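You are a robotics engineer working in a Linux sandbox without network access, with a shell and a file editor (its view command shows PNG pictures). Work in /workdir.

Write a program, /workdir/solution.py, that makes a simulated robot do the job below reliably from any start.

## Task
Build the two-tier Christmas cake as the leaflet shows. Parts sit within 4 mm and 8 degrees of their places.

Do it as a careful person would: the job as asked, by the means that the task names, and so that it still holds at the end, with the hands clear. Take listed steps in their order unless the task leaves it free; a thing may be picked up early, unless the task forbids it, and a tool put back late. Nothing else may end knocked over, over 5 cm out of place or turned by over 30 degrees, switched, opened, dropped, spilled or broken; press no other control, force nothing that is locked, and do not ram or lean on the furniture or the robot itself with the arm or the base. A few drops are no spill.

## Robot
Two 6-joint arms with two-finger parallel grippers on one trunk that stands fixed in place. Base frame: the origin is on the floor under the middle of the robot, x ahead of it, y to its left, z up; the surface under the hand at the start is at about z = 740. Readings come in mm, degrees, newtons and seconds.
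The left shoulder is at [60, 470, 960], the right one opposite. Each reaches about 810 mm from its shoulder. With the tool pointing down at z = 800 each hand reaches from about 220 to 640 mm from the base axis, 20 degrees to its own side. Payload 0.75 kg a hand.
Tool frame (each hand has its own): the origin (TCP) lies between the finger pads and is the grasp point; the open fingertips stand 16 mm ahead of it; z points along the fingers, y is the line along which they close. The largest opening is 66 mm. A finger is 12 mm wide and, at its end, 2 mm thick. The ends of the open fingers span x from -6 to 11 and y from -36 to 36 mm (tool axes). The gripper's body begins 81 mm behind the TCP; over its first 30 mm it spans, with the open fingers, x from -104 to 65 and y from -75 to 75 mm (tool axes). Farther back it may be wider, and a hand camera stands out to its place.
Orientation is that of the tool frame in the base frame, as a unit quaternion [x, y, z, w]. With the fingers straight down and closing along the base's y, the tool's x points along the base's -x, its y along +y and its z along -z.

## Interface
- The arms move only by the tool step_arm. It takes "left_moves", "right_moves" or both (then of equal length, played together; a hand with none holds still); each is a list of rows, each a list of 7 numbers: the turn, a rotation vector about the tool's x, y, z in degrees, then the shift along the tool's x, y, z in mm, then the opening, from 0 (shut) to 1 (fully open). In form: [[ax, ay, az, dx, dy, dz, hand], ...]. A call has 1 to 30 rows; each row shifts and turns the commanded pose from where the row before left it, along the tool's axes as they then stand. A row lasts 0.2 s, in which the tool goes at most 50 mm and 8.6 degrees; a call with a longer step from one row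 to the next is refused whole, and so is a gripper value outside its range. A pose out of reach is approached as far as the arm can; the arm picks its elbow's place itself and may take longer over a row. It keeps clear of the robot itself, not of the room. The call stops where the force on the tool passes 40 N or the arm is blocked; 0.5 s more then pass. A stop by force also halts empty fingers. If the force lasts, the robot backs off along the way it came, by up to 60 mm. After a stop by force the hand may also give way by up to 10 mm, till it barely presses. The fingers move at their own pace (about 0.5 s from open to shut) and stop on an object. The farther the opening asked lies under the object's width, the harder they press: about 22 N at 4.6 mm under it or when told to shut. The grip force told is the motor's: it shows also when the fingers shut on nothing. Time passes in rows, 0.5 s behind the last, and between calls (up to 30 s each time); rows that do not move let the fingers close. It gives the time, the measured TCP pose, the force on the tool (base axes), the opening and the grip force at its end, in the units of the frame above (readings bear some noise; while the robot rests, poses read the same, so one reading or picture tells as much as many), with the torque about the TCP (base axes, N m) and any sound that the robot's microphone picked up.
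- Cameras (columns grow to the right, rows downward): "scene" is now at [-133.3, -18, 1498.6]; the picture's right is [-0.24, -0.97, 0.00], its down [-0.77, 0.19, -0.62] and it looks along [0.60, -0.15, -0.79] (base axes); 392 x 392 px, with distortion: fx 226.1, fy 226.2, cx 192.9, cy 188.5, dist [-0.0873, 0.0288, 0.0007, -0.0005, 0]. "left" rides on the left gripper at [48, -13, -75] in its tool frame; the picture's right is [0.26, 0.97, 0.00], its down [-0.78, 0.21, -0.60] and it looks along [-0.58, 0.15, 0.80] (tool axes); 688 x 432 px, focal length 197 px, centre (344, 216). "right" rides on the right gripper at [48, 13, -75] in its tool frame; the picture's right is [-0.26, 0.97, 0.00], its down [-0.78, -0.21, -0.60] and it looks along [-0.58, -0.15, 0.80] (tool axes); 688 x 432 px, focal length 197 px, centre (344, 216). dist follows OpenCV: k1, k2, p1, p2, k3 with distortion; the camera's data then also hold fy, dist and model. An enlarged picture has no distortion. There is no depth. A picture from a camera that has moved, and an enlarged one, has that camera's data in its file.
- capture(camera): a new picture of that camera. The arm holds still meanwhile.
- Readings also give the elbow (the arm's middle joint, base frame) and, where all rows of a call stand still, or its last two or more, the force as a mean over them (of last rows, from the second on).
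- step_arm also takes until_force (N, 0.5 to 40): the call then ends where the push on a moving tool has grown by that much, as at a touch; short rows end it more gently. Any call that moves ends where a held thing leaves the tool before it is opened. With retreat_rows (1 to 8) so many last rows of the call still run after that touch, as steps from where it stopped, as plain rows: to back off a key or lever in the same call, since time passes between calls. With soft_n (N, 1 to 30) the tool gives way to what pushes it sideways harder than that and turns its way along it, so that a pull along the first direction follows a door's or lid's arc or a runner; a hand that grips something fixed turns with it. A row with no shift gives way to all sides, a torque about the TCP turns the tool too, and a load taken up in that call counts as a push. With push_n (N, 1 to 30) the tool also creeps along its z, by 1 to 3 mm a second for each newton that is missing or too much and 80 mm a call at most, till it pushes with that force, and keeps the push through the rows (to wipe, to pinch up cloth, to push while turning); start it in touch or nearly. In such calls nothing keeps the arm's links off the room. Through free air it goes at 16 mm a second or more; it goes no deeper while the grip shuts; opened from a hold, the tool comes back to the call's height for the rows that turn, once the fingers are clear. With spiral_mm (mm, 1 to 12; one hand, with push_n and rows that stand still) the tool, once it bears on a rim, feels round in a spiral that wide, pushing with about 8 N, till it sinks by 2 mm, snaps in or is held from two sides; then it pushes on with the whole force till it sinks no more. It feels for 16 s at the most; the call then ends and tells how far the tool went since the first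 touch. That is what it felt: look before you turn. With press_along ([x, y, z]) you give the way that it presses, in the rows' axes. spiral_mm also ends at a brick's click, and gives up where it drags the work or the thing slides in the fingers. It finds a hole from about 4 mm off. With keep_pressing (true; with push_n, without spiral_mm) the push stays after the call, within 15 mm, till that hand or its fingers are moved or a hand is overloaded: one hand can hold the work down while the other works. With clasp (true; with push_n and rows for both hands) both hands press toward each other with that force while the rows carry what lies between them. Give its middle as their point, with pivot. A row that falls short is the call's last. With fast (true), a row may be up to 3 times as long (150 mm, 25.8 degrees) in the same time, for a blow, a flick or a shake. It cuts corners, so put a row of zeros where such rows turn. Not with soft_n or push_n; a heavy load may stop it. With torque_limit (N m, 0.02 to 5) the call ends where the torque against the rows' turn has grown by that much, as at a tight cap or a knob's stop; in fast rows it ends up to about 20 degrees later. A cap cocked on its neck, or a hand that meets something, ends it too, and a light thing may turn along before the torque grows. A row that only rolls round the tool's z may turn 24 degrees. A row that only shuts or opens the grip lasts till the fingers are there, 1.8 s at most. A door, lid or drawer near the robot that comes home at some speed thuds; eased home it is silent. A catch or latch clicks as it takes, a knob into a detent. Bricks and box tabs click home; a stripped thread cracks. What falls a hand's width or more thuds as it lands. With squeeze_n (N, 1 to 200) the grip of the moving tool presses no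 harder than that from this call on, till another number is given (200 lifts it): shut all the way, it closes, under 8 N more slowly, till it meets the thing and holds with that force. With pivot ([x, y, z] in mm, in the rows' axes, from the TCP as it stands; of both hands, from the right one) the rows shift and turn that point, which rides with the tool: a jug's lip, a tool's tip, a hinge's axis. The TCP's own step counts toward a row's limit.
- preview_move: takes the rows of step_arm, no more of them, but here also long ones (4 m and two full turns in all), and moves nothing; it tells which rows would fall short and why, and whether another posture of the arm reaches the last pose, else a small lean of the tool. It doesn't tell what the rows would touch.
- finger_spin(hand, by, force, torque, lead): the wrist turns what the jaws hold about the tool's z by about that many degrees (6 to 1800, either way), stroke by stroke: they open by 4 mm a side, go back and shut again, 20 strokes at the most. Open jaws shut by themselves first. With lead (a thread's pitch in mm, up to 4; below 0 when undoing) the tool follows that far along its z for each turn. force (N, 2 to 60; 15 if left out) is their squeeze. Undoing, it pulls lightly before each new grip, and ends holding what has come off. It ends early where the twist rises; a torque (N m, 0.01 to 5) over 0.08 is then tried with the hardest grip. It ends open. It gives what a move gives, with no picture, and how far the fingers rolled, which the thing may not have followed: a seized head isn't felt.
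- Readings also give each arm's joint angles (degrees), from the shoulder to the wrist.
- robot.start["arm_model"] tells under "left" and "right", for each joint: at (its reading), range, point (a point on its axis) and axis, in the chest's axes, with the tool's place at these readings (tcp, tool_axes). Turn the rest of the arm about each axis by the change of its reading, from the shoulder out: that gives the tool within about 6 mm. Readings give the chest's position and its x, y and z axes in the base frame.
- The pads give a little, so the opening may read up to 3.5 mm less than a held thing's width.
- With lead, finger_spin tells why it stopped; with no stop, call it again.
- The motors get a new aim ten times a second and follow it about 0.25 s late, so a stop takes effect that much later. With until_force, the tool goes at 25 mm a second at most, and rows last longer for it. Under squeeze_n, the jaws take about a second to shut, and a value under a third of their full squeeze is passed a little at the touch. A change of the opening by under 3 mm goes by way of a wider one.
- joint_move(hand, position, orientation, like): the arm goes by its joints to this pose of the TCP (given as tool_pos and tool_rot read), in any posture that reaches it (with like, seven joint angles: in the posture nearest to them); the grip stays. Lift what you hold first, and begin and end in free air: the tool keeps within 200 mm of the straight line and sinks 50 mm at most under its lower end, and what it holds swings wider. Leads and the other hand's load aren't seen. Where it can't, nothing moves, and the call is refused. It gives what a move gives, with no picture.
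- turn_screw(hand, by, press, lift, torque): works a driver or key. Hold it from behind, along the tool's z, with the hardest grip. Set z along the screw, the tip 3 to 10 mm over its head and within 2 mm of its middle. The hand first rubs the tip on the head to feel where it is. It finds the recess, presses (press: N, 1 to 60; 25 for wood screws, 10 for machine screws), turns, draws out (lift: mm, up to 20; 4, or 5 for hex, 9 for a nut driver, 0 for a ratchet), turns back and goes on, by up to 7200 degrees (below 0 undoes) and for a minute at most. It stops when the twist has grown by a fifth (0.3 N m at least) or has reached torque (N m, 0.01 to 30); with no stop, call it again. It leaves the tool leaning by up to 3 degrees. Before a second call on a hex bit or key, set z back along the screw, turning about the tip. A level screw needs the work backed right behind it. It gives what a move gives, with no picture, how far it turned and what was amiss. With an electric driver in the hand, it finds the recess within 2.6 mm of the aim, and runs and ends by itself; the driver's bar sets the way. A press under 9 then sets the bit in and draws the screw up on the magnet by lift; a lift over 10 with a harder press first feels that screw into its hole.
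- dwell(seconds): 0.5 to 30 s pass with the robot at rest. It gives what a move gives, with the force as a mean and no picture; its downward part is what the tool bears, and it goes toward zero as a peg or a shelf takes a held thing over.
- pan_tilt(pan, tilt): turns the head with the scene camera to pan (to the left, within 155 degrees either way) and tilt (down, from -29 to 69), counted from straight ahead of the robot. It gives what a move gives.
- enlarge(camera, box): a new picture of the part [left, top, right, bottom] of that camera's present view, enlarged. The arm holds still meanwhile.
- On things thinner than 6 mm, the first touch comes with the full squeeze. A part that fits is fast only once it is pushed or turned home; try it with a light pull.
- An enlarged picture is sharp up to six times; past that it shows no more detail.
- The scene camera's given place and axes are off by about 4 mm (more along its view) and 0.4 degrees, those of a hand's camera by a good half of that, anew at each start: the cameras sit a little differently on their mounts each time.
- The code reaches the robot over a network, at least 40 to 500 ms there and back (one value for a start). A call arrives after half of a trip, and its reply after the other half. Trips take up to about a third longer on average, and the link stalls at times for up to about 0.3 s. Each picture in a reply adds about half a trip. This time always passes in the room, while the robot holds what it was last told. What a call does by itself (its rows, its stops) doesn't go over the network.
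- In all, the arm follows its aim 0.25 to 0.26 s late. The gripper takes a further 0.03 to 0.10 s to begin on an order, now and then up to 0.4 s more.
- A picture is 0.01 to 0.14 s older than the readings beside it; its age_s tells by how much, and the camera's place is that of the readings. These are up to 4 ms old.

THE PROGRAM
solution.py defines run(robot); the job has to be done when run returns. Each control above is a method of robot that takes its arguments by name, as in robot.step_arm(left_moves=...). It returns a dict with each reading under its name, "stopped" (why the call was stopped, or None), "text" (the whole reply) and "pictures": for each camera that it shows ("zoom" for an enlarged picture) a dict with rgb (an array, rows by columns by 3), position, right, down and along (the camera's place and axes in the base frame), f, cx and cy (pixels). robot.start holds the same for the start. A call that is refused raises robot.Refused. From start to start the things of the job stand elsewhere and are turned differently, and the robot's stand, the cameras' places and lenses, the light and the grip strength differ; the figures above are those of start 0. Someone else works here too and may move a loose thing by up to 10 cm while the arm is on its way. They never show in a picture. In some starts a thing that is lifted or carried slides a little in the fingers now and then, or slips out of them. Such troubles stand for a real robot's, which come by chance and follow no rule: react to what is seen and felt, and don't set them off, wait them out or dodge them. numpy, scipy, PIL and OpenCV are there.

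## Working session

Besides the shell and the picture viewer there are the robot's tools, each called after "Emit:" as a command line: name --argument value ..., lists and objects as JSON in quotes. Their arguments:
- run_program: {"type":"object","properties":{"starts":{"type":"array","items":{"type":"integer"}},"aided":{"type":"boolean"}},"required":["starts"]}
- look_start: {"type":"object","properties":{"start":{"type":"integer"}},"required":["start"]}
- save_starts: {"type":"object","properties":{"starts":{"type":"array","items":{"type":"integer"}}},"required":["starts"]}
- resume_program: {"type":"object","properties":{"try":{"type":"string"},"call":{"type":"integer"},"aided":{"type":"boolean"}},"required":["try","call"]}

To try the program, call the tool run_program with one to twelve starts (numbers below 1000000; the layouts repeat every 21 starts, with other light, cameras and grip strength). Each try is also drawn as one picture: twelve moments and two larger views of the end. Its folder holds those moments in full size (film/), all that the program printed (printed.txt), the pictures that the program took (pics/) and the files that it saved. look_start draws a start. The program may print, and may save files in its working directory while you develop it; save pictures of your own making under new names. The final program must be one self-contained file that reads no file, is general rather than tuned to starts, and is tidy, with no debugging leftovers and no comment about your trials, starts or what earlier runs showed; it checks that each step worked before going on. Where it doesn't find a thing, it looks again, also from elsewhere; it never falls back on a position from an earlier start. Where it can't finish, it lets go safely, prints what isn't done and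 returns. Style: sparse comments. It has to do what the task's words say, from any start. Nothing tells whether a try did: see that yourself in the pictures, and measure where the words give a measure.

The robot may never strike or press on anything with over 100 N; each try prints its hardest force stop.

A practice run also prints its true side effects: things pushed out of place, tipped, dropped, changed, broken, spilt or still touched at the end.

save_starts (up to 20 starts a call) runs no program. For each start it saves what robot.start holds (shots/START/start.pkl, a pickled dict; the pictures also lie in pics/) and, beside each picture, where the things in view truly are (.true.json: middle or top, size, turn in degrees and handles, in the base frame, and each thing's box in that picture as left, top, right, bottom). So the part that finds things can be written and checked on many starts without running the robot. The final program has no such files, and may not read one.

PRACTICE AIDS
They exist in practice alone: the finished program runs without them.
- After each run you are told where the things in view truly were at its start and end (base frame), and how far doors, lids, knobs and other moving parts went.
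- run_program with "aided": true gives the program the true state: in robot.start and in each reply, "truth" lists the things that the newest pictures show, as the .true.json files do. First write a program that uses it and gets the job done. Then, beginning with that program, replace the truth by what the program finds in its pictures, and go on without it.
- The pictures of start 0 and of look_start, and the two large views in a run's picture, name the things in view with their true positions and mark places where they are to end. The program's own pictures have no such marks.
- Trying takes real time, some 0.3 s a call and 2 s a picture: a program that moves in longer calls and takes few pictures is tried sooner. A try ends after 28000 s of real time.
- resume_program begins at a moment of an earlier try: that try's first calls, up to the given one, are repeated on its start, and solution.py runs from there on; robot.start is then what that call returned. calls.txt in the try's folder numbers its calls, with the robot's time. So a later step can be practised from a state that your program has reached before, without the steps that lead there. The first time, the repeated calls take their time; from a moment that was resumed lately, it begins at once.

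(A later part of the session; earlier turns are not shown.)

```bash
cd /workdir && cat src/e_world.py src/d_shapes.py
```

```text
# ---------------------------------------------------------------- what stands on the counter

BOARD_TOP, BOARD_HALF, CAKE_TOP = COUNTER + 18, np.array([145, 111, 18]), COUNTER + 76
STAND = 178.0, 848.0  # The arms keep out of the robot's own stand: below this x and z.
VOXEL, VOXEL_CORNER, VOXEL_COUNT = 8.0, np.array([330.0, -660.0, COUNTER + 4]), (62, 158, 42)
# How a loose part may rest: its tilt, the height of its foot over the ground, the heights at which its colour shows.
RESTS = {DOWEL: [(0, -15, (60, 122)), (90, 6, (5, 123))], CANDLE: [(0, -15, (27, 57)), (92.6, 8.2, (25, 57))],
         PILLAR: [(0, 0, (4, 46)), (90, 13.5, (3, 47))], FIR: [(0, 0, (3, 28)), (109, 14.5, (3, 30))]}


class Part:
    def __init__(self, shape, pose):
        self.shape, self.pose, self.seat = shape, pose, None

    @property
    def middle(self):
        return self.pose.at([0, 0, self.shape.length / 2])

    @property
    def top(self):
        return self.pose.at([0, 0, self.shape.length])

    @property
    def skin(self):
        return self.pose.at(self.shape.skin)

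    @property
    def tilt(self):
        return angle_between(self.pose.axis, UP)

    def overlaps(self, other):
        core = self.pose.at(np.outer(np.linspace(0.3, 0.9, 7), [0, 0, self.shape.length]))
        return other.shape.distance(other.pose.local(core)).min() < 2


def dark_spots(view):
    """Middles and areas of the compact dark spots on white, in pixels."""
    low = view.soft.min(2)
    around = cv2.morphologyEx(low, cv2.MORPH_CLOSE, np.ones((29, 29), np.uint8))
    dark = (low < 0.72 * around) & (around > 0.55 * view.bright) & (view.open > 0)
    _, _, stats, middles = cv2.connectedComponentsWithStats(dark.astype(np.uint8))
    compact = stats[1:, 4] > 0.55 * stats[1:, 2] * stats[1:, 3]
    return middles[1:][compact], stats[1:, 4][compact]


def best_views(views, point):
    """The sharpest views of a point: one from the head, three from the hands."""
    def sharpness(view):
        return view.f / size_of(view.pose.p - point) * view.shows(point + 25 * np.r_[np.eye(3), -np.eye(3)]).mean() ** 2

    ranked = sorted((v for v in views if v.shows(point)), key=sharpness, reverse=True)
    return [v for v in ranked if v.camera == "scene"][:1] + [v for v in ranked if v.camera != "scene"][:3]


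def bar_score(shape, band, feet, axis, views):
    """How much the views show a bar of the shape's colour and width from each foot along the axis."""
    heights = np.linspace(*band, 5)
    radii = shape.radius_at(heights)[:, None]
    total, weight = np.zeros((2, 2, len(feet)))
    for view in views:
        line = feet[:, None] + heights[:, None] * axis
        shown = view.shows(line).mean(1)
        use = shown > 0.7
        if use.any():
            line = line[use]
            side = unit(np.cross(axis, line - view.pose.p))
            score = 1.0
            for sign in (-1, 1):
                inner, outer = (sample(view.soft, view.project(line + sign * side * r)) for r in (0.55 * radii, radii + 4))
                step = size_of(inner - outer) / (25 + 0.35 * size_of(inner))
                score = np.minimum(score, tint(inner, shape.colour, view.bright) * ramp(step, 0.05, 0.6))
            total[int(view.camera == "scene"), use] += score.mean(1)
            weight[int(view.camera == "scene"), use] += 1
    return (total[0] + total[1] / np.maximum(weight[1], 1)) / (weight[0] + (weight[1] > 0) + 0.4)


class World:
    def __init__(self):
        self.parts, self.boards, self.clutter = [], [], None
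        self.misses, self.phantoms = [], []  # Tool poses that failed; parts that a closer look did not bear out.

    def of(self, shape):
        return [part for part in self.parts if part.shape is shape]

    @property
    def stack(self):
        """The large cake and what is built on it."""
        return [part for part in self.parts if part.seat or part.shape is LARGE_CAKE]

    def room(self, points, skip=None, flats=1.0, clutter=True):
        """Each point's distance from the things. That from the counter and the boards counts `flats` times."""
        flat = points.reshape(-1, 3)
        x, y, z = np.ascontiguousarray(flat.T)
        room = z - COUNTER
        low = np.flatnonzero(z < BOARD_TOP + FAR)
        for pose in self.boards:
            out = np.abs(pose.local(flat[low])) - BOARD_HALF
            room[low] = np.minimum(room[low], size_of(np.maximum(out, 0)) + np.minimum(out.max(1), 0))
        room = np.minimum(room * flats, FAR)
        for part in self.parts:
            if part is not skip:
                skin = part.skin
                a, b = skin.min(0) - FAR, skin.max(0) + FAR
                near = np.flatnonzero((z < b[2]) & (y > a[1]) & (y < b[1]) & (x > a[0]) & (x < b[0]))
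                if len(near):
                    room[near] = np.minimum(room[near], part.shape.distance(part.pose.local(flat[near])))
        if clutter:
            room = np.minimum(room, np.hypot(np.maximum(x - STAND[0], 0), np.maximum(z - STAND[1], 0)))
        if clutter and self.clutter is not None:
            cell = [np.clip((v - c) / VOXEL + 0.5, 0, n - 1).astype(int) for v, c, n in zip((x, y, z), VOXEL_CORNER, VOXEL_COUNT)]
            room = np.minimum(room, self.clutter[tuple(cell)])
        return room.reshape(points.shape[:-1])

    def hides(self, skip=None):
        def hidden(points, eye):
            steps = np.r_[0:30:3, 30:190:5]
            rays = points[:, None] + unit(eye - points)[:, None] * steps[:, None]
            return (self.room(rays, skip, clutter=False) < np.minimum(steps / 15 - 0.9, 1.2)).any(1)

        return hidden

    def ground(self, xy):
        """The height of the surface at each place."""
        z = np.full(len(xy), COUNTER)
        for pose in self.boards:
            z[(np.abs((xy - pose.p[:2]) @ pose.R[:2, :2]) < BOARD_HALF[:2]).all(1)] = BOARD_TOP
        for part in self.parts:
            for shape, radius, height in ((LARGE_CAKE, 91, 76), (PLATE, 76, 4), (SMALL_CAKE, 40, 50)):
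                if part.shape is shape:
                    on = size_of(xy - part.pose.p[:2]) < radius
                    z[on] = np.maximum(z[on], part.pose.p[2] + height)
        return z

    def find_boards(self, views):
        votes, count = np.zeros((2, *MAP_SHAPE), np.float32)
        for group in [[v for v in views if v.camera == "scene"]] + [[v] for v in views if v.camera != "scene"]:
            rgb, seen = mosaic(group, BOARD_TOP)
            rgb, bright = cv2.blur(rgb, (3, 3)) * group[0].gains, group[0].bright
            votes, count = votes + seen * tint(rgb, "wood", bright) * ramp(rgb[..., 0] / bright, 0.3, 0.5), count + seen
        wood, sides = (votes / np.maximum(count, 1)).astype(np.float32), 2 * BOARD_HALF[:2]
        self.boards = []
        for _ in range(2):
            fits = []
            for angle in np.arange(-90, 90, 1.5):
                frame = np.c_[about_z(-angle)[:2, :2] * 2, [0, 0]]
                frame[:, 2] = np.array(MAP_SHAPE[::-1]) / 2 - frame[:, :2] @ [350, 350]
                level = cv2.warpAffine(wood, frame, (700, 700), flags=cv2.WARP_INVERSE_MAP)
                inner, outer = (cv2.boxFilter(level, -1, tuple(sides[::-1] // 2 + rim), normalize=False) for rim in (0, 16))
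                _, score, _, pixel = cv2.minMaxLoc(2 * inner - outer)
                fits.append((score, Pose([*(MAP_CORNER + (frame @ [*pixel, 1])[::-1]), COUNTER], about_z(angle))))
            score, pose = max(fits, key=lambda fit: fit[0])
            if score > 0.2 * sides.prod() / 4:
                self.boards.append(pose)
                corners = pose.at((BOARD_HALF + 10) * [[1, 1, 0], [1, -1, 0], [-1, -1, 0], [-1, 1, 0]])[:, :2] - MAP_CORNER
                cv2.fillConvexPoly(wood, corners[:, ::-1].astype(np.int32), 0)

    def find_disc(self, shape, views):
        """Finds a cake or the plate by its square of holes."""
        hole, place = shape.marks[0]
        radius, guesses = place.p[0], []
        for view in views:
            pixels, areas = dark_spots(view)
            for ground in (COUNTER, BOARD_TOP):
                spots = view.on_level(pixels, ground + place.p[2])
                ratio = areas * (size_of(spots - view.pose.p) / view.f / hole.radius) ** 2 / np.pi
                spots = spots[(ratio > 0.25) & (ratio < 3)][:, :2]
                for a, b in itertools.combinations(spots, 2):
                    middle, arm = (a + b) / 2, (a - b) / 2
                    if abs(size_of(arm) - radius) < 0.4 + radius / 40:
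                        others = [size_of(spots - middle - s * arm[::-1] * [-1, 1]).min() < 2.2 for s in (-1, 1)]
                        if any(others) and self.ground(middle[None])[0] == ground:
                            guesses.append((sum(others), Pose([*middle, ground], about_z(heading(arm) % 90))))
        tried, fits = [], []
        for _, pose in sorted(guesses, key=lambda guess: -guess[0]):
            if len(tried) < 8 and all(size_of(pose.p - p) > 5 for p in tried):
                tried.append(pose.p)
                pose, met = fit_pose(shape, pose, best_views(views, pose.at([0, 0, place.p[2]])), [2, 2, 0.2, 0.1, 0.1, 2],
                                     self.hides())
                fits.append((agreement(met), pose))
        quality, pose = max(fits, key=lambda fit: fit[0], default=(0, None))
        if quality > 0.45:
            self.parts.append(Part(shape, pose))

    def guesses(self, shape, rest, views):
        """Parts resting in this way that the views may show, the likeliest first."""
        tilt, rise, band = rest
        xy = np.mgrid[225:740:3, -650:440:3].reshape(2, -1).T.astype(float)
        ground, centre, guesses = self.ground(xy), np.mean(band), []
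        places = np.c_[xy, ground + rise + centre * np.cos(np.radians(tilt))][(rise >= 0) | (ground == BOARD_TOP)]
        coloured, seen = np.zeros((2, len(places)))
        for view in views:
            share = cv2.dilate(tint(view.soft, shape.colour, view.bright), np.ones((9, 9), np.uint8))
            shown = view.shows(places)
            coloured, seen = coloured + shown * sample(share, view.project(places)), seen + shown
        places = places[coloured > 0.3 * np.maximum(seen, 1)]
        places = places[self.room(places, clutter=False) > 2]
        yaws = {DOWEL: range(0, 180, 4), PILLAR: range(0, 180, 15)}.get(shape, range(0, 360, 15))
        for R in [about_z(yaw) @ about_y(tilt) for yaw in yaws] if tilt else [np.eye(3)]:
            feet = places - centre * R[:, 2]
            score = bar_score(shape, band, feet, R[:, 2], views)
            guesses += [(score[i], Pose(feet[i], R)) for i in np.argsort(-score)[:100 if tilt else 900] if score[i] > 0.15]
        return [Part(shape, pose) for _, pose in sorted(guesses, key=lambda guess: -guess[0])]

    def quality(self, part, band, views, met):
        """How well the views bear out a part at its pose."""
        line = part.pose.at(np.outer(np.linspace(*band, 5), UP))
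        clear = [view for view in views if self.hides(part)(line, view.pose.p).mean() < 0.3]
        bar = bar_score(part.shape, band, part.pose.p[None], part.pose.axis, clear)[0]
        return agreement(met) * min(1, 0.3 + 1.4 * bar) * min(1, 0.5 + 0.25 * np.isfinite(met).sum())

    def find_parts(self, shape, views, wanted, least):
        """Searches every surface for loose parts: standing, lying, or propped on something."""
        def best(least):
            chosen = []
            for quality, part in sorted(fits, key=lambda fit: -fit[0]):
                if quality > least and not any(part.overlaps(other) for other in self.parts + chosen):
                    chosen.append(part)
            return chosen[:wanted]

        fits = []
        standing, lying = RESTS[shape]
        for rest, tries, handicap, sink, sway in ((standing, 45, 0, 0.5, 2.5 if shape is CANDLE else 0.5),
                                                  (lying, 25, 0.08, 0.5, 0.5), (lying, 14, 0.16, 6, 9)):
            tried, sure = [], best(0.62)
            for guess in self.guesses(shape, rest, views) if len(sure) < wanted else []:
                if len(tried) == tries or len(sure) == wanted:
                    break
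                if any(guess.overlaps(other) for other in sure) or any(
                        size_of(guess.middle - o.middle) < (22 if rest[0] else 8) and guess.pose.axis @ o.pose.axis > 0 for o in tried):
                    continue
                near = best_views(views, guess.middle)
                pose, met = fit_pose(shape, guess.pose, near, [3, 3, sink, sway, sway, 6 if rest[0] else 0.1], self.hides())
                part = Part(shape, pose)
                refuted = sum(other.shape is shape and part.overlaps(other) for other in self.phantoms)
                fits.append((self.quality(part, rest[2], near, met) - handicap - 0.15 * refuted, part))
                tried, sure = tried + [guess], best(0.62)
        self.parts += best(least)

    def find_clutter(self, views):
        """Whatever else hides the counter from every camera is something to keep away from."""
        self.clutter = None
        cells = np.moveaxis(np.indices(VOXEL_COUNT), 0, -1) * VOXEL + VOXEL_CORNER
        solid, seen = np.ones(VOXEL_COUNT, bool), np.zeros(VOXEL_COUNT, bool)
        for view in views:
            high, low = (f(cv2.blur(view.soft, (5, 5)), 2) for f in (np.max, np.min))
            stone = (high - low < 0.35 * high + 6) & (low < 0.55 * view.bright)
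            shown = view.shows(cells)
            solid &= ~(shown & (sample(stone.astype(np.uint8), view.project(cells)) > 0))
            seen |= shown
        known = self.ground(cells[:, :, 0, :2].reshape(-1, 2)).reshape(VOXEL_COUNT[:2]) > COUNTER
        known = ndimage.binary_dilation(known, np.ones((3, 3)), 3) | (self.room(cells[:, :, 1] + [0, 0, 20]) < 14)
        footing = ndimage.binary_opening(solid[..., 0] & seen[..., 0] & ~known, np.ones((2, 2)))
        solid = np.logical_and.accumulate(solid, 2) & footing[..., None]
        solid[[0, -1]], solid[:, [0, -1]], solid[..., -1] = False, False, False
        if solid.any():
            self.clutter = ndimage.distance_transform_edt(~solid) * VOXEL - VOXEL / 2
            self.clutter[0] = np.maximum(self.clutter[0], FAR)


# ---------------------------------------------------------------- round shapes and their outlines in pictures

FAR = 30.0


class Shape:
    """A body of revolution. The profile lists (height, radius) from the foot up; marks are holes in it.
    One of several colours shows as its coats, each up to its own height."""

    def __init__(self, name, colour, profile, marks=(), coats=(), up_to=np.inf):
        self.name, self.colour, self.marks, self.up_to = name, colour, marks, up_to
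        self.pieces = [(coat, STILL) for coat in coats or [self]] + list(marks)
        self.profile = np.array(profile, float)
        self.length, self.radius = self.profile.max(0)
        self.corners = np.array([(profile[0][0], 0), *profile, (profile[-1][0], 0)], float)
        run = np.diff(self.corners, axis=0)
        self.normals = unit(np.c_[-run[:, 1], run[:, 0]])
        solid = np.zeros((int(2 * self.length + 4 * FAR) + 8, int(2 * self.radius + 2 * FAR) + 8), np.uint8)
        cv2.fillPoly(solid, [np.round(2 * (self.corners + [FAR, 0]))[:, ::-1].astype(np.int32)], 1)
        self.depths = (ndimage.distance_transform_edt(1 - solid) - np.maximum(ndimage.distance_transform_edt(solid) - 1, 0)) / 2
        self.skin = np.array([[r * np.cos(a), r * np.sin(a), h]
                              for p, o in zip(self.corners, self.corners[1:])
                              for h, r in np.linspace(p, o, int(size_of(o - p) / 14) + 2)[1:]
                              for a in np.linspace(0, 2 * np.pi, int(r / 2) + 2)[1:]])

    def radius_at(self, h):
        return np.interp(h, *self.profile.T, left=0, right=0)

    def distance(self, local):
        rows = np.clip(2 * (local[..., 2] + FAR) + 0.5, 0, self.depths.shape[0] - 1).astype(int)
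        cols = np.minimum(2 * np.hypot(local[..., 0], local[..., 1]) + 0.5, self.depths.shape[1] - 1).astype(int)
        return self.depths[rows, cols]

    def outline(self, pose, eye):
        """Points of the outline seen from the eye, with their outward normals."""
        e = pose.local(eye)
        far, spacing = np.hypot(e[0], e[1]), np.clip(self.radius / 5, 1.2, 6)
        lead = self.normals[:, 0] * (e[2] - self.corners[:-1, 0]) - self.normals[:, 1] * self.corners[:-1, 1]
        rows = []
        for i, (nh, nr) in enumerate(self.normals):
            a, b = self.corners[i:i + 2]
            if abs(lead[i]) < nr * far:
                count = round(size_of(b - a) / max(spacing, 2))
                for t, side in itertools.product((np.arange(count) + 0.5) / max(count, 1), (-1, 1)):
                    rows.append([[*(a + t * (b - a)), nh, nr, side * np.arccos(-lead[i] / (nr * far))]])
            if i and np.linalg.det(self.normals[i - 1:i + 1]) < 0:
                psi = np.linspace(0, 2 * np.pi, int(2 * np.pi * a[1] / spacing) + 4)[1:]
                facing = self.normals[i - 1:i + 1, 1] * far * np.cos(psi)[:, None] + lead[i - 1:i + 1]
                rim = facing.prod(1) < 0
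                normal = unit(np.abs(facing[rim, ::-1]) @ self.normals[i - 1:i + 1])
                rows.append(np.c_[np.tile(a, (rim.sum(), 1)), normal, psi[rim]])
        h, r, nh, nr, psi = np.concatenate(rows).T
        psi = psi + np.arctan2(e[1], e[0])
        points = np.c_[r * np.cos(psi), r * np.sin(psi), h]
        normals = np.c_[nr * np.cos(psi), nr * np.sin(psi), nh]
        probe = (points + 0.8 * normals)[:, None] + unit(points - e)[:, None] * np.linspace(-50, 50, 51)[:, None]
        clear = (np.hypot(probe[..., 0], probe[..., 1]) >= self.radius_at(probe[..., 2])).all(1) & (h <= self.up_to)
        return pose.at(points[clear]), normals[clear] @ pose.R.T


def edge_lines(view, colour, points, normals, reach):
    """Along each normal: the offsets, how much each looks like the rim of a thing of that colour, the contrast."""
    window = max(1.5 * np.median(view.pose.local(points)[:, 2]) / view.f, min(reach / 6, 2), 0.45)
    step = window / 3
    count = int(max(reach, window) / step) + 1
    pixels = view.project(points[:, None] + normals[:, None] * ((np.arange(-count - 3, count + 3) + 0.5) * step)[:, None])
    rgb = sample(view.soft, pixels)
    rgb = (rgb[:, :-2] + rgb[:, 1:-1] + rgb[:, 2:]) / 3
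    inner, outer = rgb[:, :-3], rgb[:, 3:]
    contrast = size_of(inner - outer)
    share = tint(rgb, colour, view.bright)
    within = np.pad(share, ((0, 0), (1, 0)), "edge")[:, :-4]
    beyond = np.pad(share, ((0, 0), (0, 1)), "edge")[:, 4:]
    likeness = ramp(contrast / (25 + 0.35 * size_of(rgb).mean(1, keepdims=True)), 0.06, 0.4) * (0.3 + 0.7 * within) * (1 - 0.5 * beyond)
    valid = sample(view.open, pixels)
    likeness *= (contrast >= ndimage.maximum_filter1d(contrast, 3)) & (ndimage.minimum_filter1d(valid, 7)[:, 2:-3] > 0)
    return np.arange(-count, count + 1) * step, likeness, contrast


def fit_motion(bodies, views, doubt, pivot, axes=np.eye(3)):
    """Moves bodies (shape, pose, what hides it) as one till their outlines lie on the pictures' edges. The doubt (three
    shifts, three turns) tells how far they may be off. Gives the motion and, for each view, the share of outline met."""
    pieces = [(piece, pose * place, hidden) for shape, pose, hidden in bodies for piece, place in shape.pieces]
    doubt, span = np.array(doubt, float), max(max(shape.length, shape.radius) for shape, _, _ in bodies)
    prior = np.diag(1 / np.concatenate([doubt, np.full(len(views), 0.25)]) ** 2)
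    wide = np.clip(2.2 * np.hypot(doubt[:3].max(), np.radians(doubt[3:].max()) * span * 0.7), 3, 25)
    x, motion, chance = np.zeros(6 + len(views)), STILL, np.random.default_rng(0)
    for reach, spread in ((wide, 1), (wide / 2 + 1, 0.4), (3, 0), (2, 0), (1.5, 0)):
        lines, met, seen, whole = [], *np.zeros((3, len(views)))
        for (i, view), (piece, pose, hidden) in itertools.product(enumerate(views), pieces):
            points, normals = piece.outline(motion * pose, view.pose.p)
            shown = view.shows(points) & ~hidden(points + normals, view.pose.p)
            seen[i], whole[i] = seen[i] + shown.sum(), whole[i] + len(points)
            if shown.any():
                points, normals = points[shown], normals[shown]
                slope = np.zeros((len(points), len(x)))
                slope[:, :3], slope[:, 6 + i] = normals @ axes, 1
                slope[:, 3:6] = np.radians(np.cross(points - pivot - axes @ x[:3], normals)) @ axes
                pixel = view.pose.local(points)[:, 2] / view.f
                lines.append((i, slope, pixel, *edge_lines(view, piece.colour, points, normals, reach)))
        if not lines:
            break
        if spread:
            trials = np.vstack([np.zeros(6), chance.normal(size=(2500, 6)) * doubt * spread])
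            score = -0.6 * (((trials + x[:6]) / doubt) ** 2).sum(1)
            for _, slope, _, offsets, likeness, _ in lines:
                step = offsets[1] - offsets[0]
                near = np.pad(likeness, ((0, 0), (1, 1)))
                near = sum(ndimage.maximum_filter1d(near, 2 * int(k / step + 0.5) + 1) for k in (0.7, 0.8 + reach / 12)) / 2
                near[:, [0, -1]] = 0
                index = np.clip((trials @ slope[:, :6].T - offsets[0]) / step + 1.5, 0, len(offsets) + 1).astype(int)
                score += near[np.arange(len(near)), index].sum(1)
            x[:6] += trials[np.argmax(score)]
        else:
            found = []
            for i, slope, pixel, offsets, likeness, contrast in lines:
                best = np.argmax((likeness * (1 - 0.5 * (offsets / offsets[-1]) ** 2))[:, 1:-1], 1) + 1
                before, peak, after = (contrast[np.arange(len(best)), best + k] for k in (-1, 0, 1))
                shift = np.clip((after - before) / np.maximum(4 * peak - 2 * before - 2 * after, 1e-3), -0.5, 0.5)
                offset, clear = offsets[best] + shift * (offsets[1] - offsets[0]), likeness[np.arange(len(best)), best]
                met[i] += (ramp(clear, 0.08, 0.45) * (np.abs(offset - x[6 + i]) < np.hypot(0.7 * pixel, 0.9))).sum()
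                found.append((slope, offset + slope[:, :6] @ x[:6], clear, np.hypot(0.5 * pixel, 0.3)))
            slope, aim, clear, noise = (np.concatenate(column) for column in zip(*found))
            for scale in (reach, reach / 2, reach / 3, reach / 3):
                weight = clear / (1 + ((aim - slope @ x) / np.hypot(scale, noise)) ** 2) ** 2 / (3 * noise) ** 2
                x = np.linalg.solve(slope.T * weight @ slope + prior, slope.T * weight @ aim)
        motion = STILL.turned(turn(axes @ x[3:6]), pivot).shifted(axes @ x[:3])
    return motion, np.where(seen > np.clip(0.12 * whole, 6, 14), met / np.maximum(seen, 1), np.nan)


def fit_pose(shape, pose, views, doubt, hidden, pivot=None, axes=np.eye(3)):
    pivot = pose.at([0, 0, shape.length / 2]) if pivot is None else pivot
    motion, met = fit_motion([(shape, pose, hidden)], views, doubt, pivot, axes)
    return motion * pose, met


def agreement(met):
    met = met[np.isfinite(met)]
    return met.mean() if len(met) else 0.0


def square(radius, z):
    return [Pose(about_z(a) @ [radius, 0, z]) for a in (0, 90, 180, 270)]


DOWEL_HOLE = Shape("hole", "hole", [(-0.9, 6.2), (-0.7, 6.2)])
PLATE_HOLE = Shape("hole", "hole", [(-0.5, 7.5), (-0.3, 7.5)])
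CANDLE_HOLE = Shape("hole", "hole", [(-1.2, 2.4), (-1.0, 2.4)])
DOWEL = Shape("dowel", "wood", [(0, 3.5), (2.5, 6), (125.5, 6), (128, 3.5)])
PILLAR = Shape("pillar", "white", [(0, 13.5), (4, 13.5), (4.1, 12), (7, 12), (7.1, 10.8),
                                   (42.9, 10.8), (43, 12), (45.9, 12), (46, 13.5), (50, 13.5)])
FIR = Shape("fir", "green", [(0, 11.5), (11, 11.5), (33, 4.9), (43.5, 0.8)])
HOLDER, WAX = [(0, 0.6), (3, 1.8), (17.5, 1.8), (17.6, 4.5), (19.5, 7.2), (22, 7.2)], [(22.1, 5.5), (59, 5.5), (66, 1.8)]
CANDLE = Shape("candle", "red", HOLDER + WAX, coats=[Shape("holder", "wood", HOLDER + WAX, up_to=22), Shape("wax", "red", WAX)])
PLATE = Shape("tier plate", "white", [(0, 76), (4, 76), (4.1, 8), (21, 8), (24, 5)], [(PLATE_HOLE, p) for p in square(58, 4)])
SMALL_CAKE = Shape("small cake", "any", [(0.4, 40.7), (47.5, 41.5), (50, 39)], [(CANDLE_HOLE, p) for p in square(26, 50)])
LARGE_CAKE = Shape("large cake", "any", [(1, 104.6), (11, 105.3), (11.1, 90), (73, 90.7), (76, 88.4)], [(DOWEL_HOLE, p) for p in square(58, 76)])
```

```bash
cd /workdir && cat src/a_core.py src/b_calib.py
```

```text
"""Builds the two-tier Christmas cake. Lengths are in mm, angles in degrees, forces in N."""
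import contextlib
import functools
import itertools
from collections import namedtuple

import cv2
import numpy as np
from scipy import ndimage
from scipy.optimize import least_squares
from scipy.spatial import cKDTree
from scipy.spatial.transform import Rotation

COUNTER = 740.0
UP = np.array([0.0, 0.0, 1.0])


class Trouble(Exception):
    """A step did not work."""


def unit(v):
    v = np.asarray(v, float)
    return v / (np.linalg.norm(v, axis=-1, keepdims=True) + 1e-12)


def size_of(v):
    return np.linalg.norm(v, axis=-1)


def ramp(x, zero, one):
    return np.clip((x - zero) / (one - zero), 0, 1)


def turn(v):
    return cv2.Rodrigues(np.radians(np.asarray(v, float)))[0]


def turn_of(R):
    return Rotation.from_matrix(R).as_rotvec(degrees=True)


def about_z(a):
    c, s = np.cos(np.radians(a)), np.sin(np.radians(a))
    return np.array([[c, -s, 0], [s, c, 0], [0, 0, 1]])


def about_y(a):
    c, s = np.cos(np.radians(a)), np.sin(np.radians(a))
    return np.array([[c, 0, s], [0, 1, 0], [-s, 0, c]])


def heading(v):
    return np.degrees(np.arctan2(v[1], v[0]))


def angle_between(a, b):
    return np.degrees(np.arccos(np.clip(unit(a) @ unit(b), -1, 1)))


def turn_onto(a, b):
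    return turn(unit(np.cross(a, b)) * angle_between(a, b))


def tool_axes(azimuth, lean):
    """Fingers closing level, pointing down and by `lean` toward `azimuth`."""
    return about_z(azimuth) @ about_y(180 - lean)


class Pose:
    def __init__(self, p, R=None):
        self.p = np.array(p, float)
        self.R = np.eye(3) if R is None else np.array(R, float)

    def __mul__(self, other):
        return Pose(self.p + self.R @ other.p, self.R @ other.R)

    def inv(self):
        return Pose(-self.R.T @ self.p, self.R.T)

    def at(self, points):
        return np.asarray(points, float) @ self.R.T + self.p

    def local(self, points):
        return (np.asarray(points, float) - self.p) @ self.R

    def shifted(self, by):
        return Pose(self.p + by, self.R)

    def spun(self, angle):
        return Pose(self.p, self.R @ about_z(angle))

    def turned(self, R, pivot):
        return Pose(pivot + R @ (self.p - pivot), R @ self.R)

    def toward(self, other, t):
        return Pose(self.p + t * (other.p - self.p), turn(t * turn_of(other.R @ self.R.T)) @ self.R)

    @property
    def axis(self):
        return self.R[:, 2]


STILL = Pose([0, 0, 0])


def sample(image, pixels):
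    flat = np.clip(pixels.reshape(-1, 2), -5, 5000).astype(np.float32)
    padded = np.resize(flat, (len(flat) // 1024 + 1, 1024, 2))
    values = cv2.remap(image, padded, None, cv2.INTER_LINEAR)
    return values.reshape(-1, *image.shape[2:])[:len(flat)].reshape(pixels.shape[:-1] + image.shape[2:])


class View:
    """A picture with the pinhole camera that took it."""

    def __init__(self, data, camera):
        self.rgb, self.camera = data["rgb"], camera
        self.f, self.c = data["f"], np.array([data["cx"], data["cy"]]) - 0.5
        u, _, v = np.linalg.svd(np.array([data["right"], data["down"], data["along"]]).T)
        self.told = self.pose = Pose(data["position"], u @ v)
        self.open = np.pad(np.ones(np.array(self.rgb.shape[:2]) - 4, np.uint8), 2)
        self.q, self.gains = None, np.ones(3, np.float32)

    def project(self, points, pose=None):
        p = (pose or self.pose).local(points)
        return p[..., :2] / np.maximum(p[..., 2:], 1e-3) * self.f + self.c

    def on_level(self, pixels, z):
        d = (np.asarray(pixels, float) - self.c) / self.f
        d = np.concatenate([d, np.ones_like(d[..., :1])], -1) @ self.pose.R.T
        return self.pose.p + d * (z - self.pose.p[2]) / d[..., 2:]

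    def shows(self, points):
        return sample(self.open, self.project(points)) > 0

    def cover(self, pieces):
        """Marks what these convex pieces of the robot hide."""
        for points in pieces:
            points = points[self.pose.local(points)[:, 2] > 8]
            if len(points) > 2:
                cv2.fillConvexPoly(self.open, cv2.convexHull(self.project(points).round().astype(np.int32)), 0)

    def flat(self, corner, shape, z, step=1.0):
        """The level z seen from above (rows along x, columns along y), and where it is seen."""
        K = np.array([[self.f, 0, self.c[0]], [0, self.f, self.c[1]], [0, 0, 1]])
        o = np.array([corner[0], corner[1], z]) - self.pose.p
        H = K @ self.pose.R.T @ np.array([[0, step, o[0]], [step, 0, o[1]], [0, 0, o[2]]])
        rgb = cv2.warpPerspective(self.rgb, H, shape[::-1], flags=cv2.INTER_CUBIC | cv2.WARP_INVERSE_MAP)
        seen = cv2.warpPerspective(self.open, H, shape[::-1], flags=cv2.INTER_NEAREST | cv2.WARP_INVERSE_MAP) > 0
        rows, cols = np.ogrid[:shape[0], :shape[1]]
        return rgb, seen & (H[2, 0] * cols + H[2, 1] * rows + H[2, 2] > 20)

    def soft(self):
        return cv2.GaussianBlur(self.rgb * self.gains, (0, 0), 0.6)

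    def bright(self):
        return max(np.percentile(self.rgb[::3, ::3].min(2), 99.5), 130.0)


def tint(rgb, name, bright):
    """How much pixels have the named colour, from 0 to 1; `bright` is the level of white."""
    r, g, b = np.moveaxis(rgb, -1, 0)
    high, low = np.maximum(np.maximum(r, g), b), np.minimum(np.minimum(r, g), b)
    if name == "green":
        return ramp((g - np.maximum(r, b)) / (g + 12), 0.04, 0.2)
    if name == "red":
        return ramp((r - np.maximum(g, b)) / (r + 15), 0.33, 0.55)
    if name == "wood":
        orange = (r - g) / (r + 15)
        return ramp((r - b) / (r + 15), 0.16, 0.32) * ramp(orange, 0.48, 0.36) * ramp(orange, -0.08, -0.02)
    white = ramp((high - low) / (high + 15), 0.32, 0.18) * ramp(low / bright, 0.3, 0.55)
    return {"white": white, "hole": 1 - white, "any": np.full_like(white, 0.7)}[name]


# ---------------------------------------------------------------- arms

UPPER_ARM, ELBOW_OFFSET, FOREARM, HAND = 300.0, 60.0, 300.0, 199.5
OPENING = 66.0
JOINT_LOW = np.array([-170, -100, 17, -168, 3, -172.0])
JOINT_HIGH = np.array([170, 70.6, 170, 168, 123, 172.0])
# Joint offsets, base shift, base tilt, camera shift, camera turn: how far each may be off.
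ARM_DOUBT = np.array([1, 1, 1, 3, 3, 3, 3, 3, 2, 0.3, 0.3, 2.5, 2.5, 2.5, 0.25, 0.25, 0.25])


def hull_points(sections, spacing):
    """Points on a solid given by its cross sections (z, x from, x to, y from, y to)."""
    sections, points = np.array(sections, float), []
    for a, b in zip(sections, sections[1:]):
        count = int((a[0] - b[0]) / spacing(a[0])) + 1
        for z, x0, x1, y0, y1 in np.linspace(a, b, count + 1)[:count + int(b[0] == sections[-1, 0])]:
            xs, ys = (np.linspace(u, v, int((v - u) / spacing(z)) + 2) for u, v in ((x0, x1), (y0, y1)))
            points += [(x, y, z) for x in xs for y in ys if z == sections[0, 0] or x in (x0, x1) or y in (y0, y1)]
    return np.array(points)


FINGER = hull_points([(15.5, -1, 9, 0, 2), (0, -7, 13.5, 1.5, 9), (-20, -15, 19.5, 3.5, 17), (-42, -23.5, 26.5, 5.5, 26.5),
                      (-55, -27, 28, 6.5, 27), (-78, -20, 20, 7, 27)], lambda z: 7 - z / 6)
RAIL = hull_points([(-72, -11, 11, -75, 75), (-81, -21, 21, -75, 75), (-98, -31, 31, -75, 75), (-105, -31, 25, -75, 75)], lambda z: 19)
CAMERA = hull_points([(-69, 42, 58, 2, 24), (-80, 36, 62, 2, 24), (-90, 42, 58, 2, 24)], lambda z: 14)
CAMERA_BOX = hull_points([(-95.5, -103, -99, -21, 21), (-114, -111, -60, -21, 21), (-135, -78, -35, -21, 21)], lambda z: 18)
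WRIST = hull_points([(-105, -40, 25, -28, 28), (-170, -36, 26, -30, 30), (-235, -36, 36, -38, 38)], lambda z: 26)


class Arm:
    def __init__(self, name, start):
        self.name, self.side = name, 1 if name == "right" else -1
        self.shoulder = np.array(start["arm_model"][name]["point"][1]) + np.round(start["chest position"])
        across = unit([-0.2563 * self.side, 0.9666, 0])
        along = unit([-0.5763, -0.1528 * self.side, 0.8028])
        self.mount = Pose([47.6, 12.7 * self.side, -74.8], np.array([across, np.cross(along, across), along]).T)
        self.set_errors(np.zeros(len(ARM_DOUBT)))
        self.read(start)
        self.aim, self.in_step = self.q, False
        self.learnt, self.last_run = np.zeros((2, 6)), None
        self.grip = 1.0
        self.load = self.grasp = None

    def set_errors(self, e):
        self.errors = e
        self.base = Pose(e[6:9]) * STILL.turned(turn([e[9], e[10], 0]), self.shoulder)
        self.eye = Pose(self.mount.p + e[11:14], turn(e[14:17]) @ self.mount.R)

    def read(self, reply):
        self.q = np.delete(reply[self.name + "_joint angles"], 2) + [0.04, -0.18, 0.2, -0.1, 0, 0.1]
        self.width = reply[self.name + "_gripper_width"]

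    def links(self, q):
        R = about_z(self.side * q[0]) @ about_y(q[1])
        elbow = self.shoulder + R @ [ELBOW_OFFSET, 0, UPPER_ARM]
        R = R @ about_y(q[2])
        wrist = elbow + R[:, 2] * FOREARM
        R = R @ about_z(self.side * q[3]) @ about_y(q[4]) @ about_z(self.side * q[5])
        return elbow, wrist, Pose(wrist + R[:, 2] * HAND, R)

    def forward(self, q):
        return self.links(q)[2]

    def inverse(self, p, R):
        """Joint angles for one tool pose or many, not a number where they are too far."""
        x, y, z = np.moveaxis(p - R[..., 2] * HAND - self.shoulder, -1, 0)
        upper, crank = np.hypot(UPPER_ARM, ELBOW_OFFSET), np.arctan2(ELBOW_OFFSET, UPPER_ARM)
        bend = (x * x + y * y + z * z - upper ** 2 - FOREARM ** 2) / (2 * upper * FOREARM)
        bend = np.arccos(np.where(np.abs(bend) <= 1, bend, np.nan))
        lift = np.arctan2(np.hypot(x, y), z) - np.arctan2(FOREARM * np.sin(bend), upper + FOREARM * np.cos(bend))
        a, b = np.arctan2(y, x), (lift + bend)[..., None]
        outward = np.cos(a)[..., None] * R[..., 0, :] + np.sin(a)[..., None] * R[..., 1, :]
        across = np.cos(a) * R[..., 1, 2] - np.sin(a) * R[..., 0, 2]
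        under, along = np.cos(b) * outward - np.sin(b) * R[..., 2, :], np.sin(b) * outward + np.cos(b) * R[..., 2, :]
        return np.degrees(np.stack([self.side * a, lift - crank, bend + crank, self.side * np.arctan2(across, under[..., 2]),
                                    np.arccos(np.clip(along[..., 2], -1, 1)),
                                    self.side * np.arctan2(along[..., 1], -along[..., 0])], -1))

    def true_pose(self, q):
        return self.base * self.forward(q + self.errors[:6])

    @property
    def pose(self):
        return self.true_pose(self.q)

    def readings(self, p, R):
        """The joint readings at which the tool truly has these poses."""
        return self.inverse(self.base.local(p), self.base.R.T @ R) - self.errors[:6]

    def joints_for(self, pose):
        q = self.readings(pose.p, pose.R)
        return q if np.all(q > JOINT_LOW) and np.all(q < JOINT_HIGH) else None

    def hand_pieces(self, width):
        finger = FINGER + [0, width / 2, 0]
        return [finger, finger * [1, -1, 1], RAIL, CAMERA * [1, self.side, 1], CAMERA_BOX, WRIST]

    def hand(self, width):
        return np.concatenate(self.hand_pieces(width))

    def pieces(self, q):
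        """Points on the fingers, the rest of the hand and the forearm."""
        elbow, wrist, _ = self.links(q)
        pose, square = self.true_pose(q), np.concatenate([np.eye(3), -np.eye(3)]) * 42
        forearm = (np.linspace(wrist, elbow, 8)[:, None] + square).reshape(-1, 3)
        return [pose.at(piece) for piece in self.hand_pieces(self.width)] + [forearm]

    def body(self, q):
        load = [(self.true_pose(q) * self.grasp.pose).at(self.load.shape.skin)] if self.load else []
        return np.concatenate(self.pieces(q) + load)

    def edges(self, q):
        """How far the aim must lie below and above the joints at q for them to move: sag and friction."""
        elbow, wrist, _ = self.links(q)
        lever = size_of((elbow - self.shoulder)[:2]) * np.sign(q[1] + 11) + size_of((wrist - self.shoulder)[:2])
        middle = np.array([0.1, -0.0024 * lever, -0.27, -0.15, -0.17, 0.2])
        half = np.array([0.14, 0.68 + 0.0008 * abs(lever), 0.44, 0.16, 0.27, 0.2])
        return np.array([middle - half, middle + half]) + self.learnt

    def aims_for(self, path):
        """Aims that draw the joints along the path in spite of sag and friction."""
        low, high = self.edges(self.q)
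        slack = np.clip((self.aim - self.q - low) / np.maximum(high - low, 0.05), 0, 1)
        aims, before = [], self.q
        for q in path:
            slack = np.clip(slack + (q - before) / 0.1, 0, 1)
            low, high = self.edges(q)
            aims.append(q + low + slack * (high - low))
            before = q
        return aims, slack

    def learn(self, rate):
        """Takes the miss of the last free move into the edges."""
        if self.last_run is not None:
            goal, slack = self.last_run
            miss = np.clip(goal - self.q, -0.5, 0.5) * rate
            self.learnt = np.clip(self.learnt + [miss * (1 - 0.6 * slack), miss * (0.4 + 0.6 * slack)], -1.2, 1.2)
            self.last_run = None

    def rows_through(self, aims):
        rows, before = [], self.forward(self.aim)
        for aim in aims:
            pose = self.forward(aim)
            step = before.inv() * pose
            rows.append([*map(float, turn_of(step.R)), *map(float, step.p), float(self.grip)])
            before, self.aim = pose, aim
        return rows


# ---------------------------------------------------------------- calibration on the counter's grain

MAP_CORNER, MAP_SHAPE = np.array([200.0, -800.0]), (620, 1400)


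def grain(rgb, seen):
    """The fine pattern of the dark grey counter, and where that counter shows."""
    soft = cv2.blur(rgb, (5, 5)).astype(np.float32)
    high, low = soft.max(2), soft.min(2)
    level = np.median(high[seen]) if seen.any() else 0
    stone = (seen & (high - low < 0.4 * high + 6) & (high < max(2.2 * level, 130))).astype(np.float32)
    log = np.log(cv2.cvtColor(rgb, cv2.COLOR_RGB2GRAY).astype(np.float32) + 12)
    mean = cv2.GaussianBlur(log * stone, (0, 0), 4) / (cv2.GaussianBlur(stone, (0, 0), 4) + 1e-3)
    return np.clip((cv2.GaussianBlur(log, (0, 0), 0.9) - mean) * stone, -0.4, 0.4), stone


def mosaic(views, z=COUNTER, corner=MAP_CORNER, shape=MAP_SHAPE, step=1.0):
    rgb, seen = np.zeros((*shape, 3), np.uint8), np.zeros(shape, bool)
    for view in views:
        part, where = view.flat(corner, shape, z, step)
        rgb[where] = part[where]
        seen |= where
    return rgb, seen


def match_grain(chart, view, reach, half=14, spacing=20):
    """Pairs of a place on the charted counter and the pixel of the view that shows it."""
    fine, stone = grain(*view.flat(MAP_CORNER, MAP_SHAPE, COUNTER))
    size = (2 * half + 1,) * 2
    usable = (cv2.blur(stone, size) > 0.97) & (cv2.blur((np.abs(fine) > 0.015).astype(np.float32), size) > 0.5)
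    m, here, there = half + reach, [], []
    for r, c in itertools.product(range(m, MAP_SHAPE[0] - m, spacing), range(m, MAP_SHAPE[1] - m, spacing)):
        if not usable[r, c]:
            continue
        s = cv2.matchTemplate(chart[r - m:r + m + 1, c - m:c + m + 1],
                              fine[r - half:r + half + 1, c - half:c + half + 1], cv2.TM_CCORR_NORMED)
        _, best, _, (j, i) = cv2.minMaxLoc(s)
        if best > 0.42 and min(i, j) > 0 and max(i, j) < 2 * reach:
            di = (s[i + 1, j] - s[i - 1, j]) / (4 * best - 2 * s[i + 1, j] - 2 * s[i - 1, j] + 1e-9)
            dj = (s[i, j + 1] - s[i, j - 1]) / (4 * best - 2 * s[i, j + 1] - 2 * s[i, j - 1] + 1e-9)
            here.append([r, c])
            there.append([r + i + di - reach, c + j + dj - reach])
    if len(here) < 15:
        return None
    here, there = np.array(here, float), np.array(there)
    _, agree = cv2.findHomography(here, there, cv2.RANSAC, 2.5 if reach > 10 else 1.2)
    if agree is None or agree.sum() < 15:
        return None
    here, there = (np.insert(p[agree.ravel() > 0] + MAP_CORNER, 2, COUNTER, axis=1) for p in (here, there))
    return there, view.project(here)


def locate(chart, view):
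    """Corrects the view's pose by the counter's grain; gives the pairs that it rests on."""
    for reach in (42, 8, 3):
        pairs = match_grain(chart, view, reach)
        if pairs is None:
            return None

        def moved(x):
            return Pose(view.pose.p + x[3:], turn(x[:3]) @ view.pose.R)

        fit = least_squares(lambda x: (view.project(pairs[0], moved(x)) - pairs[1]).ravel(), np.zeros(6),
                            loss="soft_l1", f_scale=0.4, x_scale=[0.3] * 3 + [1] * 3)
        view.pose = moved(fit.x)
    keep = np.linspace(0, len(pairs[0]) - 1, min(len(pairs[0]), 70)).astype(int)
    return pairs[0][keep], pairs[1][keep]


def fit_errors(arms, head, sightings):
    """Fits both arms' errors and the head camera's; gives the head's correction and the misfit in pixels."""
    n = len(ARM_DOUBT)
    doubt = np.concatenate([ARM_DOUBT, ARM_DOUBT, [0.4, 0.4, 0.3, 3, 3, 5]])

    def head_correction(x):
        R = turn(x[2 * n:2 * n + 3])
        return Pose(head + x[2 * n + 3:] - R @ head, R)

    def misfit(x):
        x = x * doubt
        for i, arm in enumerate(arms):
            arm.set_errors(x[i * n:i * n + n])
        fix, out = head_correction(x), []
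        eye = fix.at(head)
        for arm, view, places, pixels in sightings:
            rays = fix.at(places) - eye
            places = eye + rays * (COUNTER - eye[2]) / rays[:, 2:]
            out.append((view.project(places, arm.true_pose(view.q) * arm.eye) - pixels).ravel())
        return np.concatenate(out)

    x = least_squares(lambda x: np.concatenate([misfit(x), 0.7 * x]), np.zeros(len(doubt)), loss="soft_l1").x
    return head_correction(x * doubt), np.sqrt(np.mean(misfit(x) ** 2))
```

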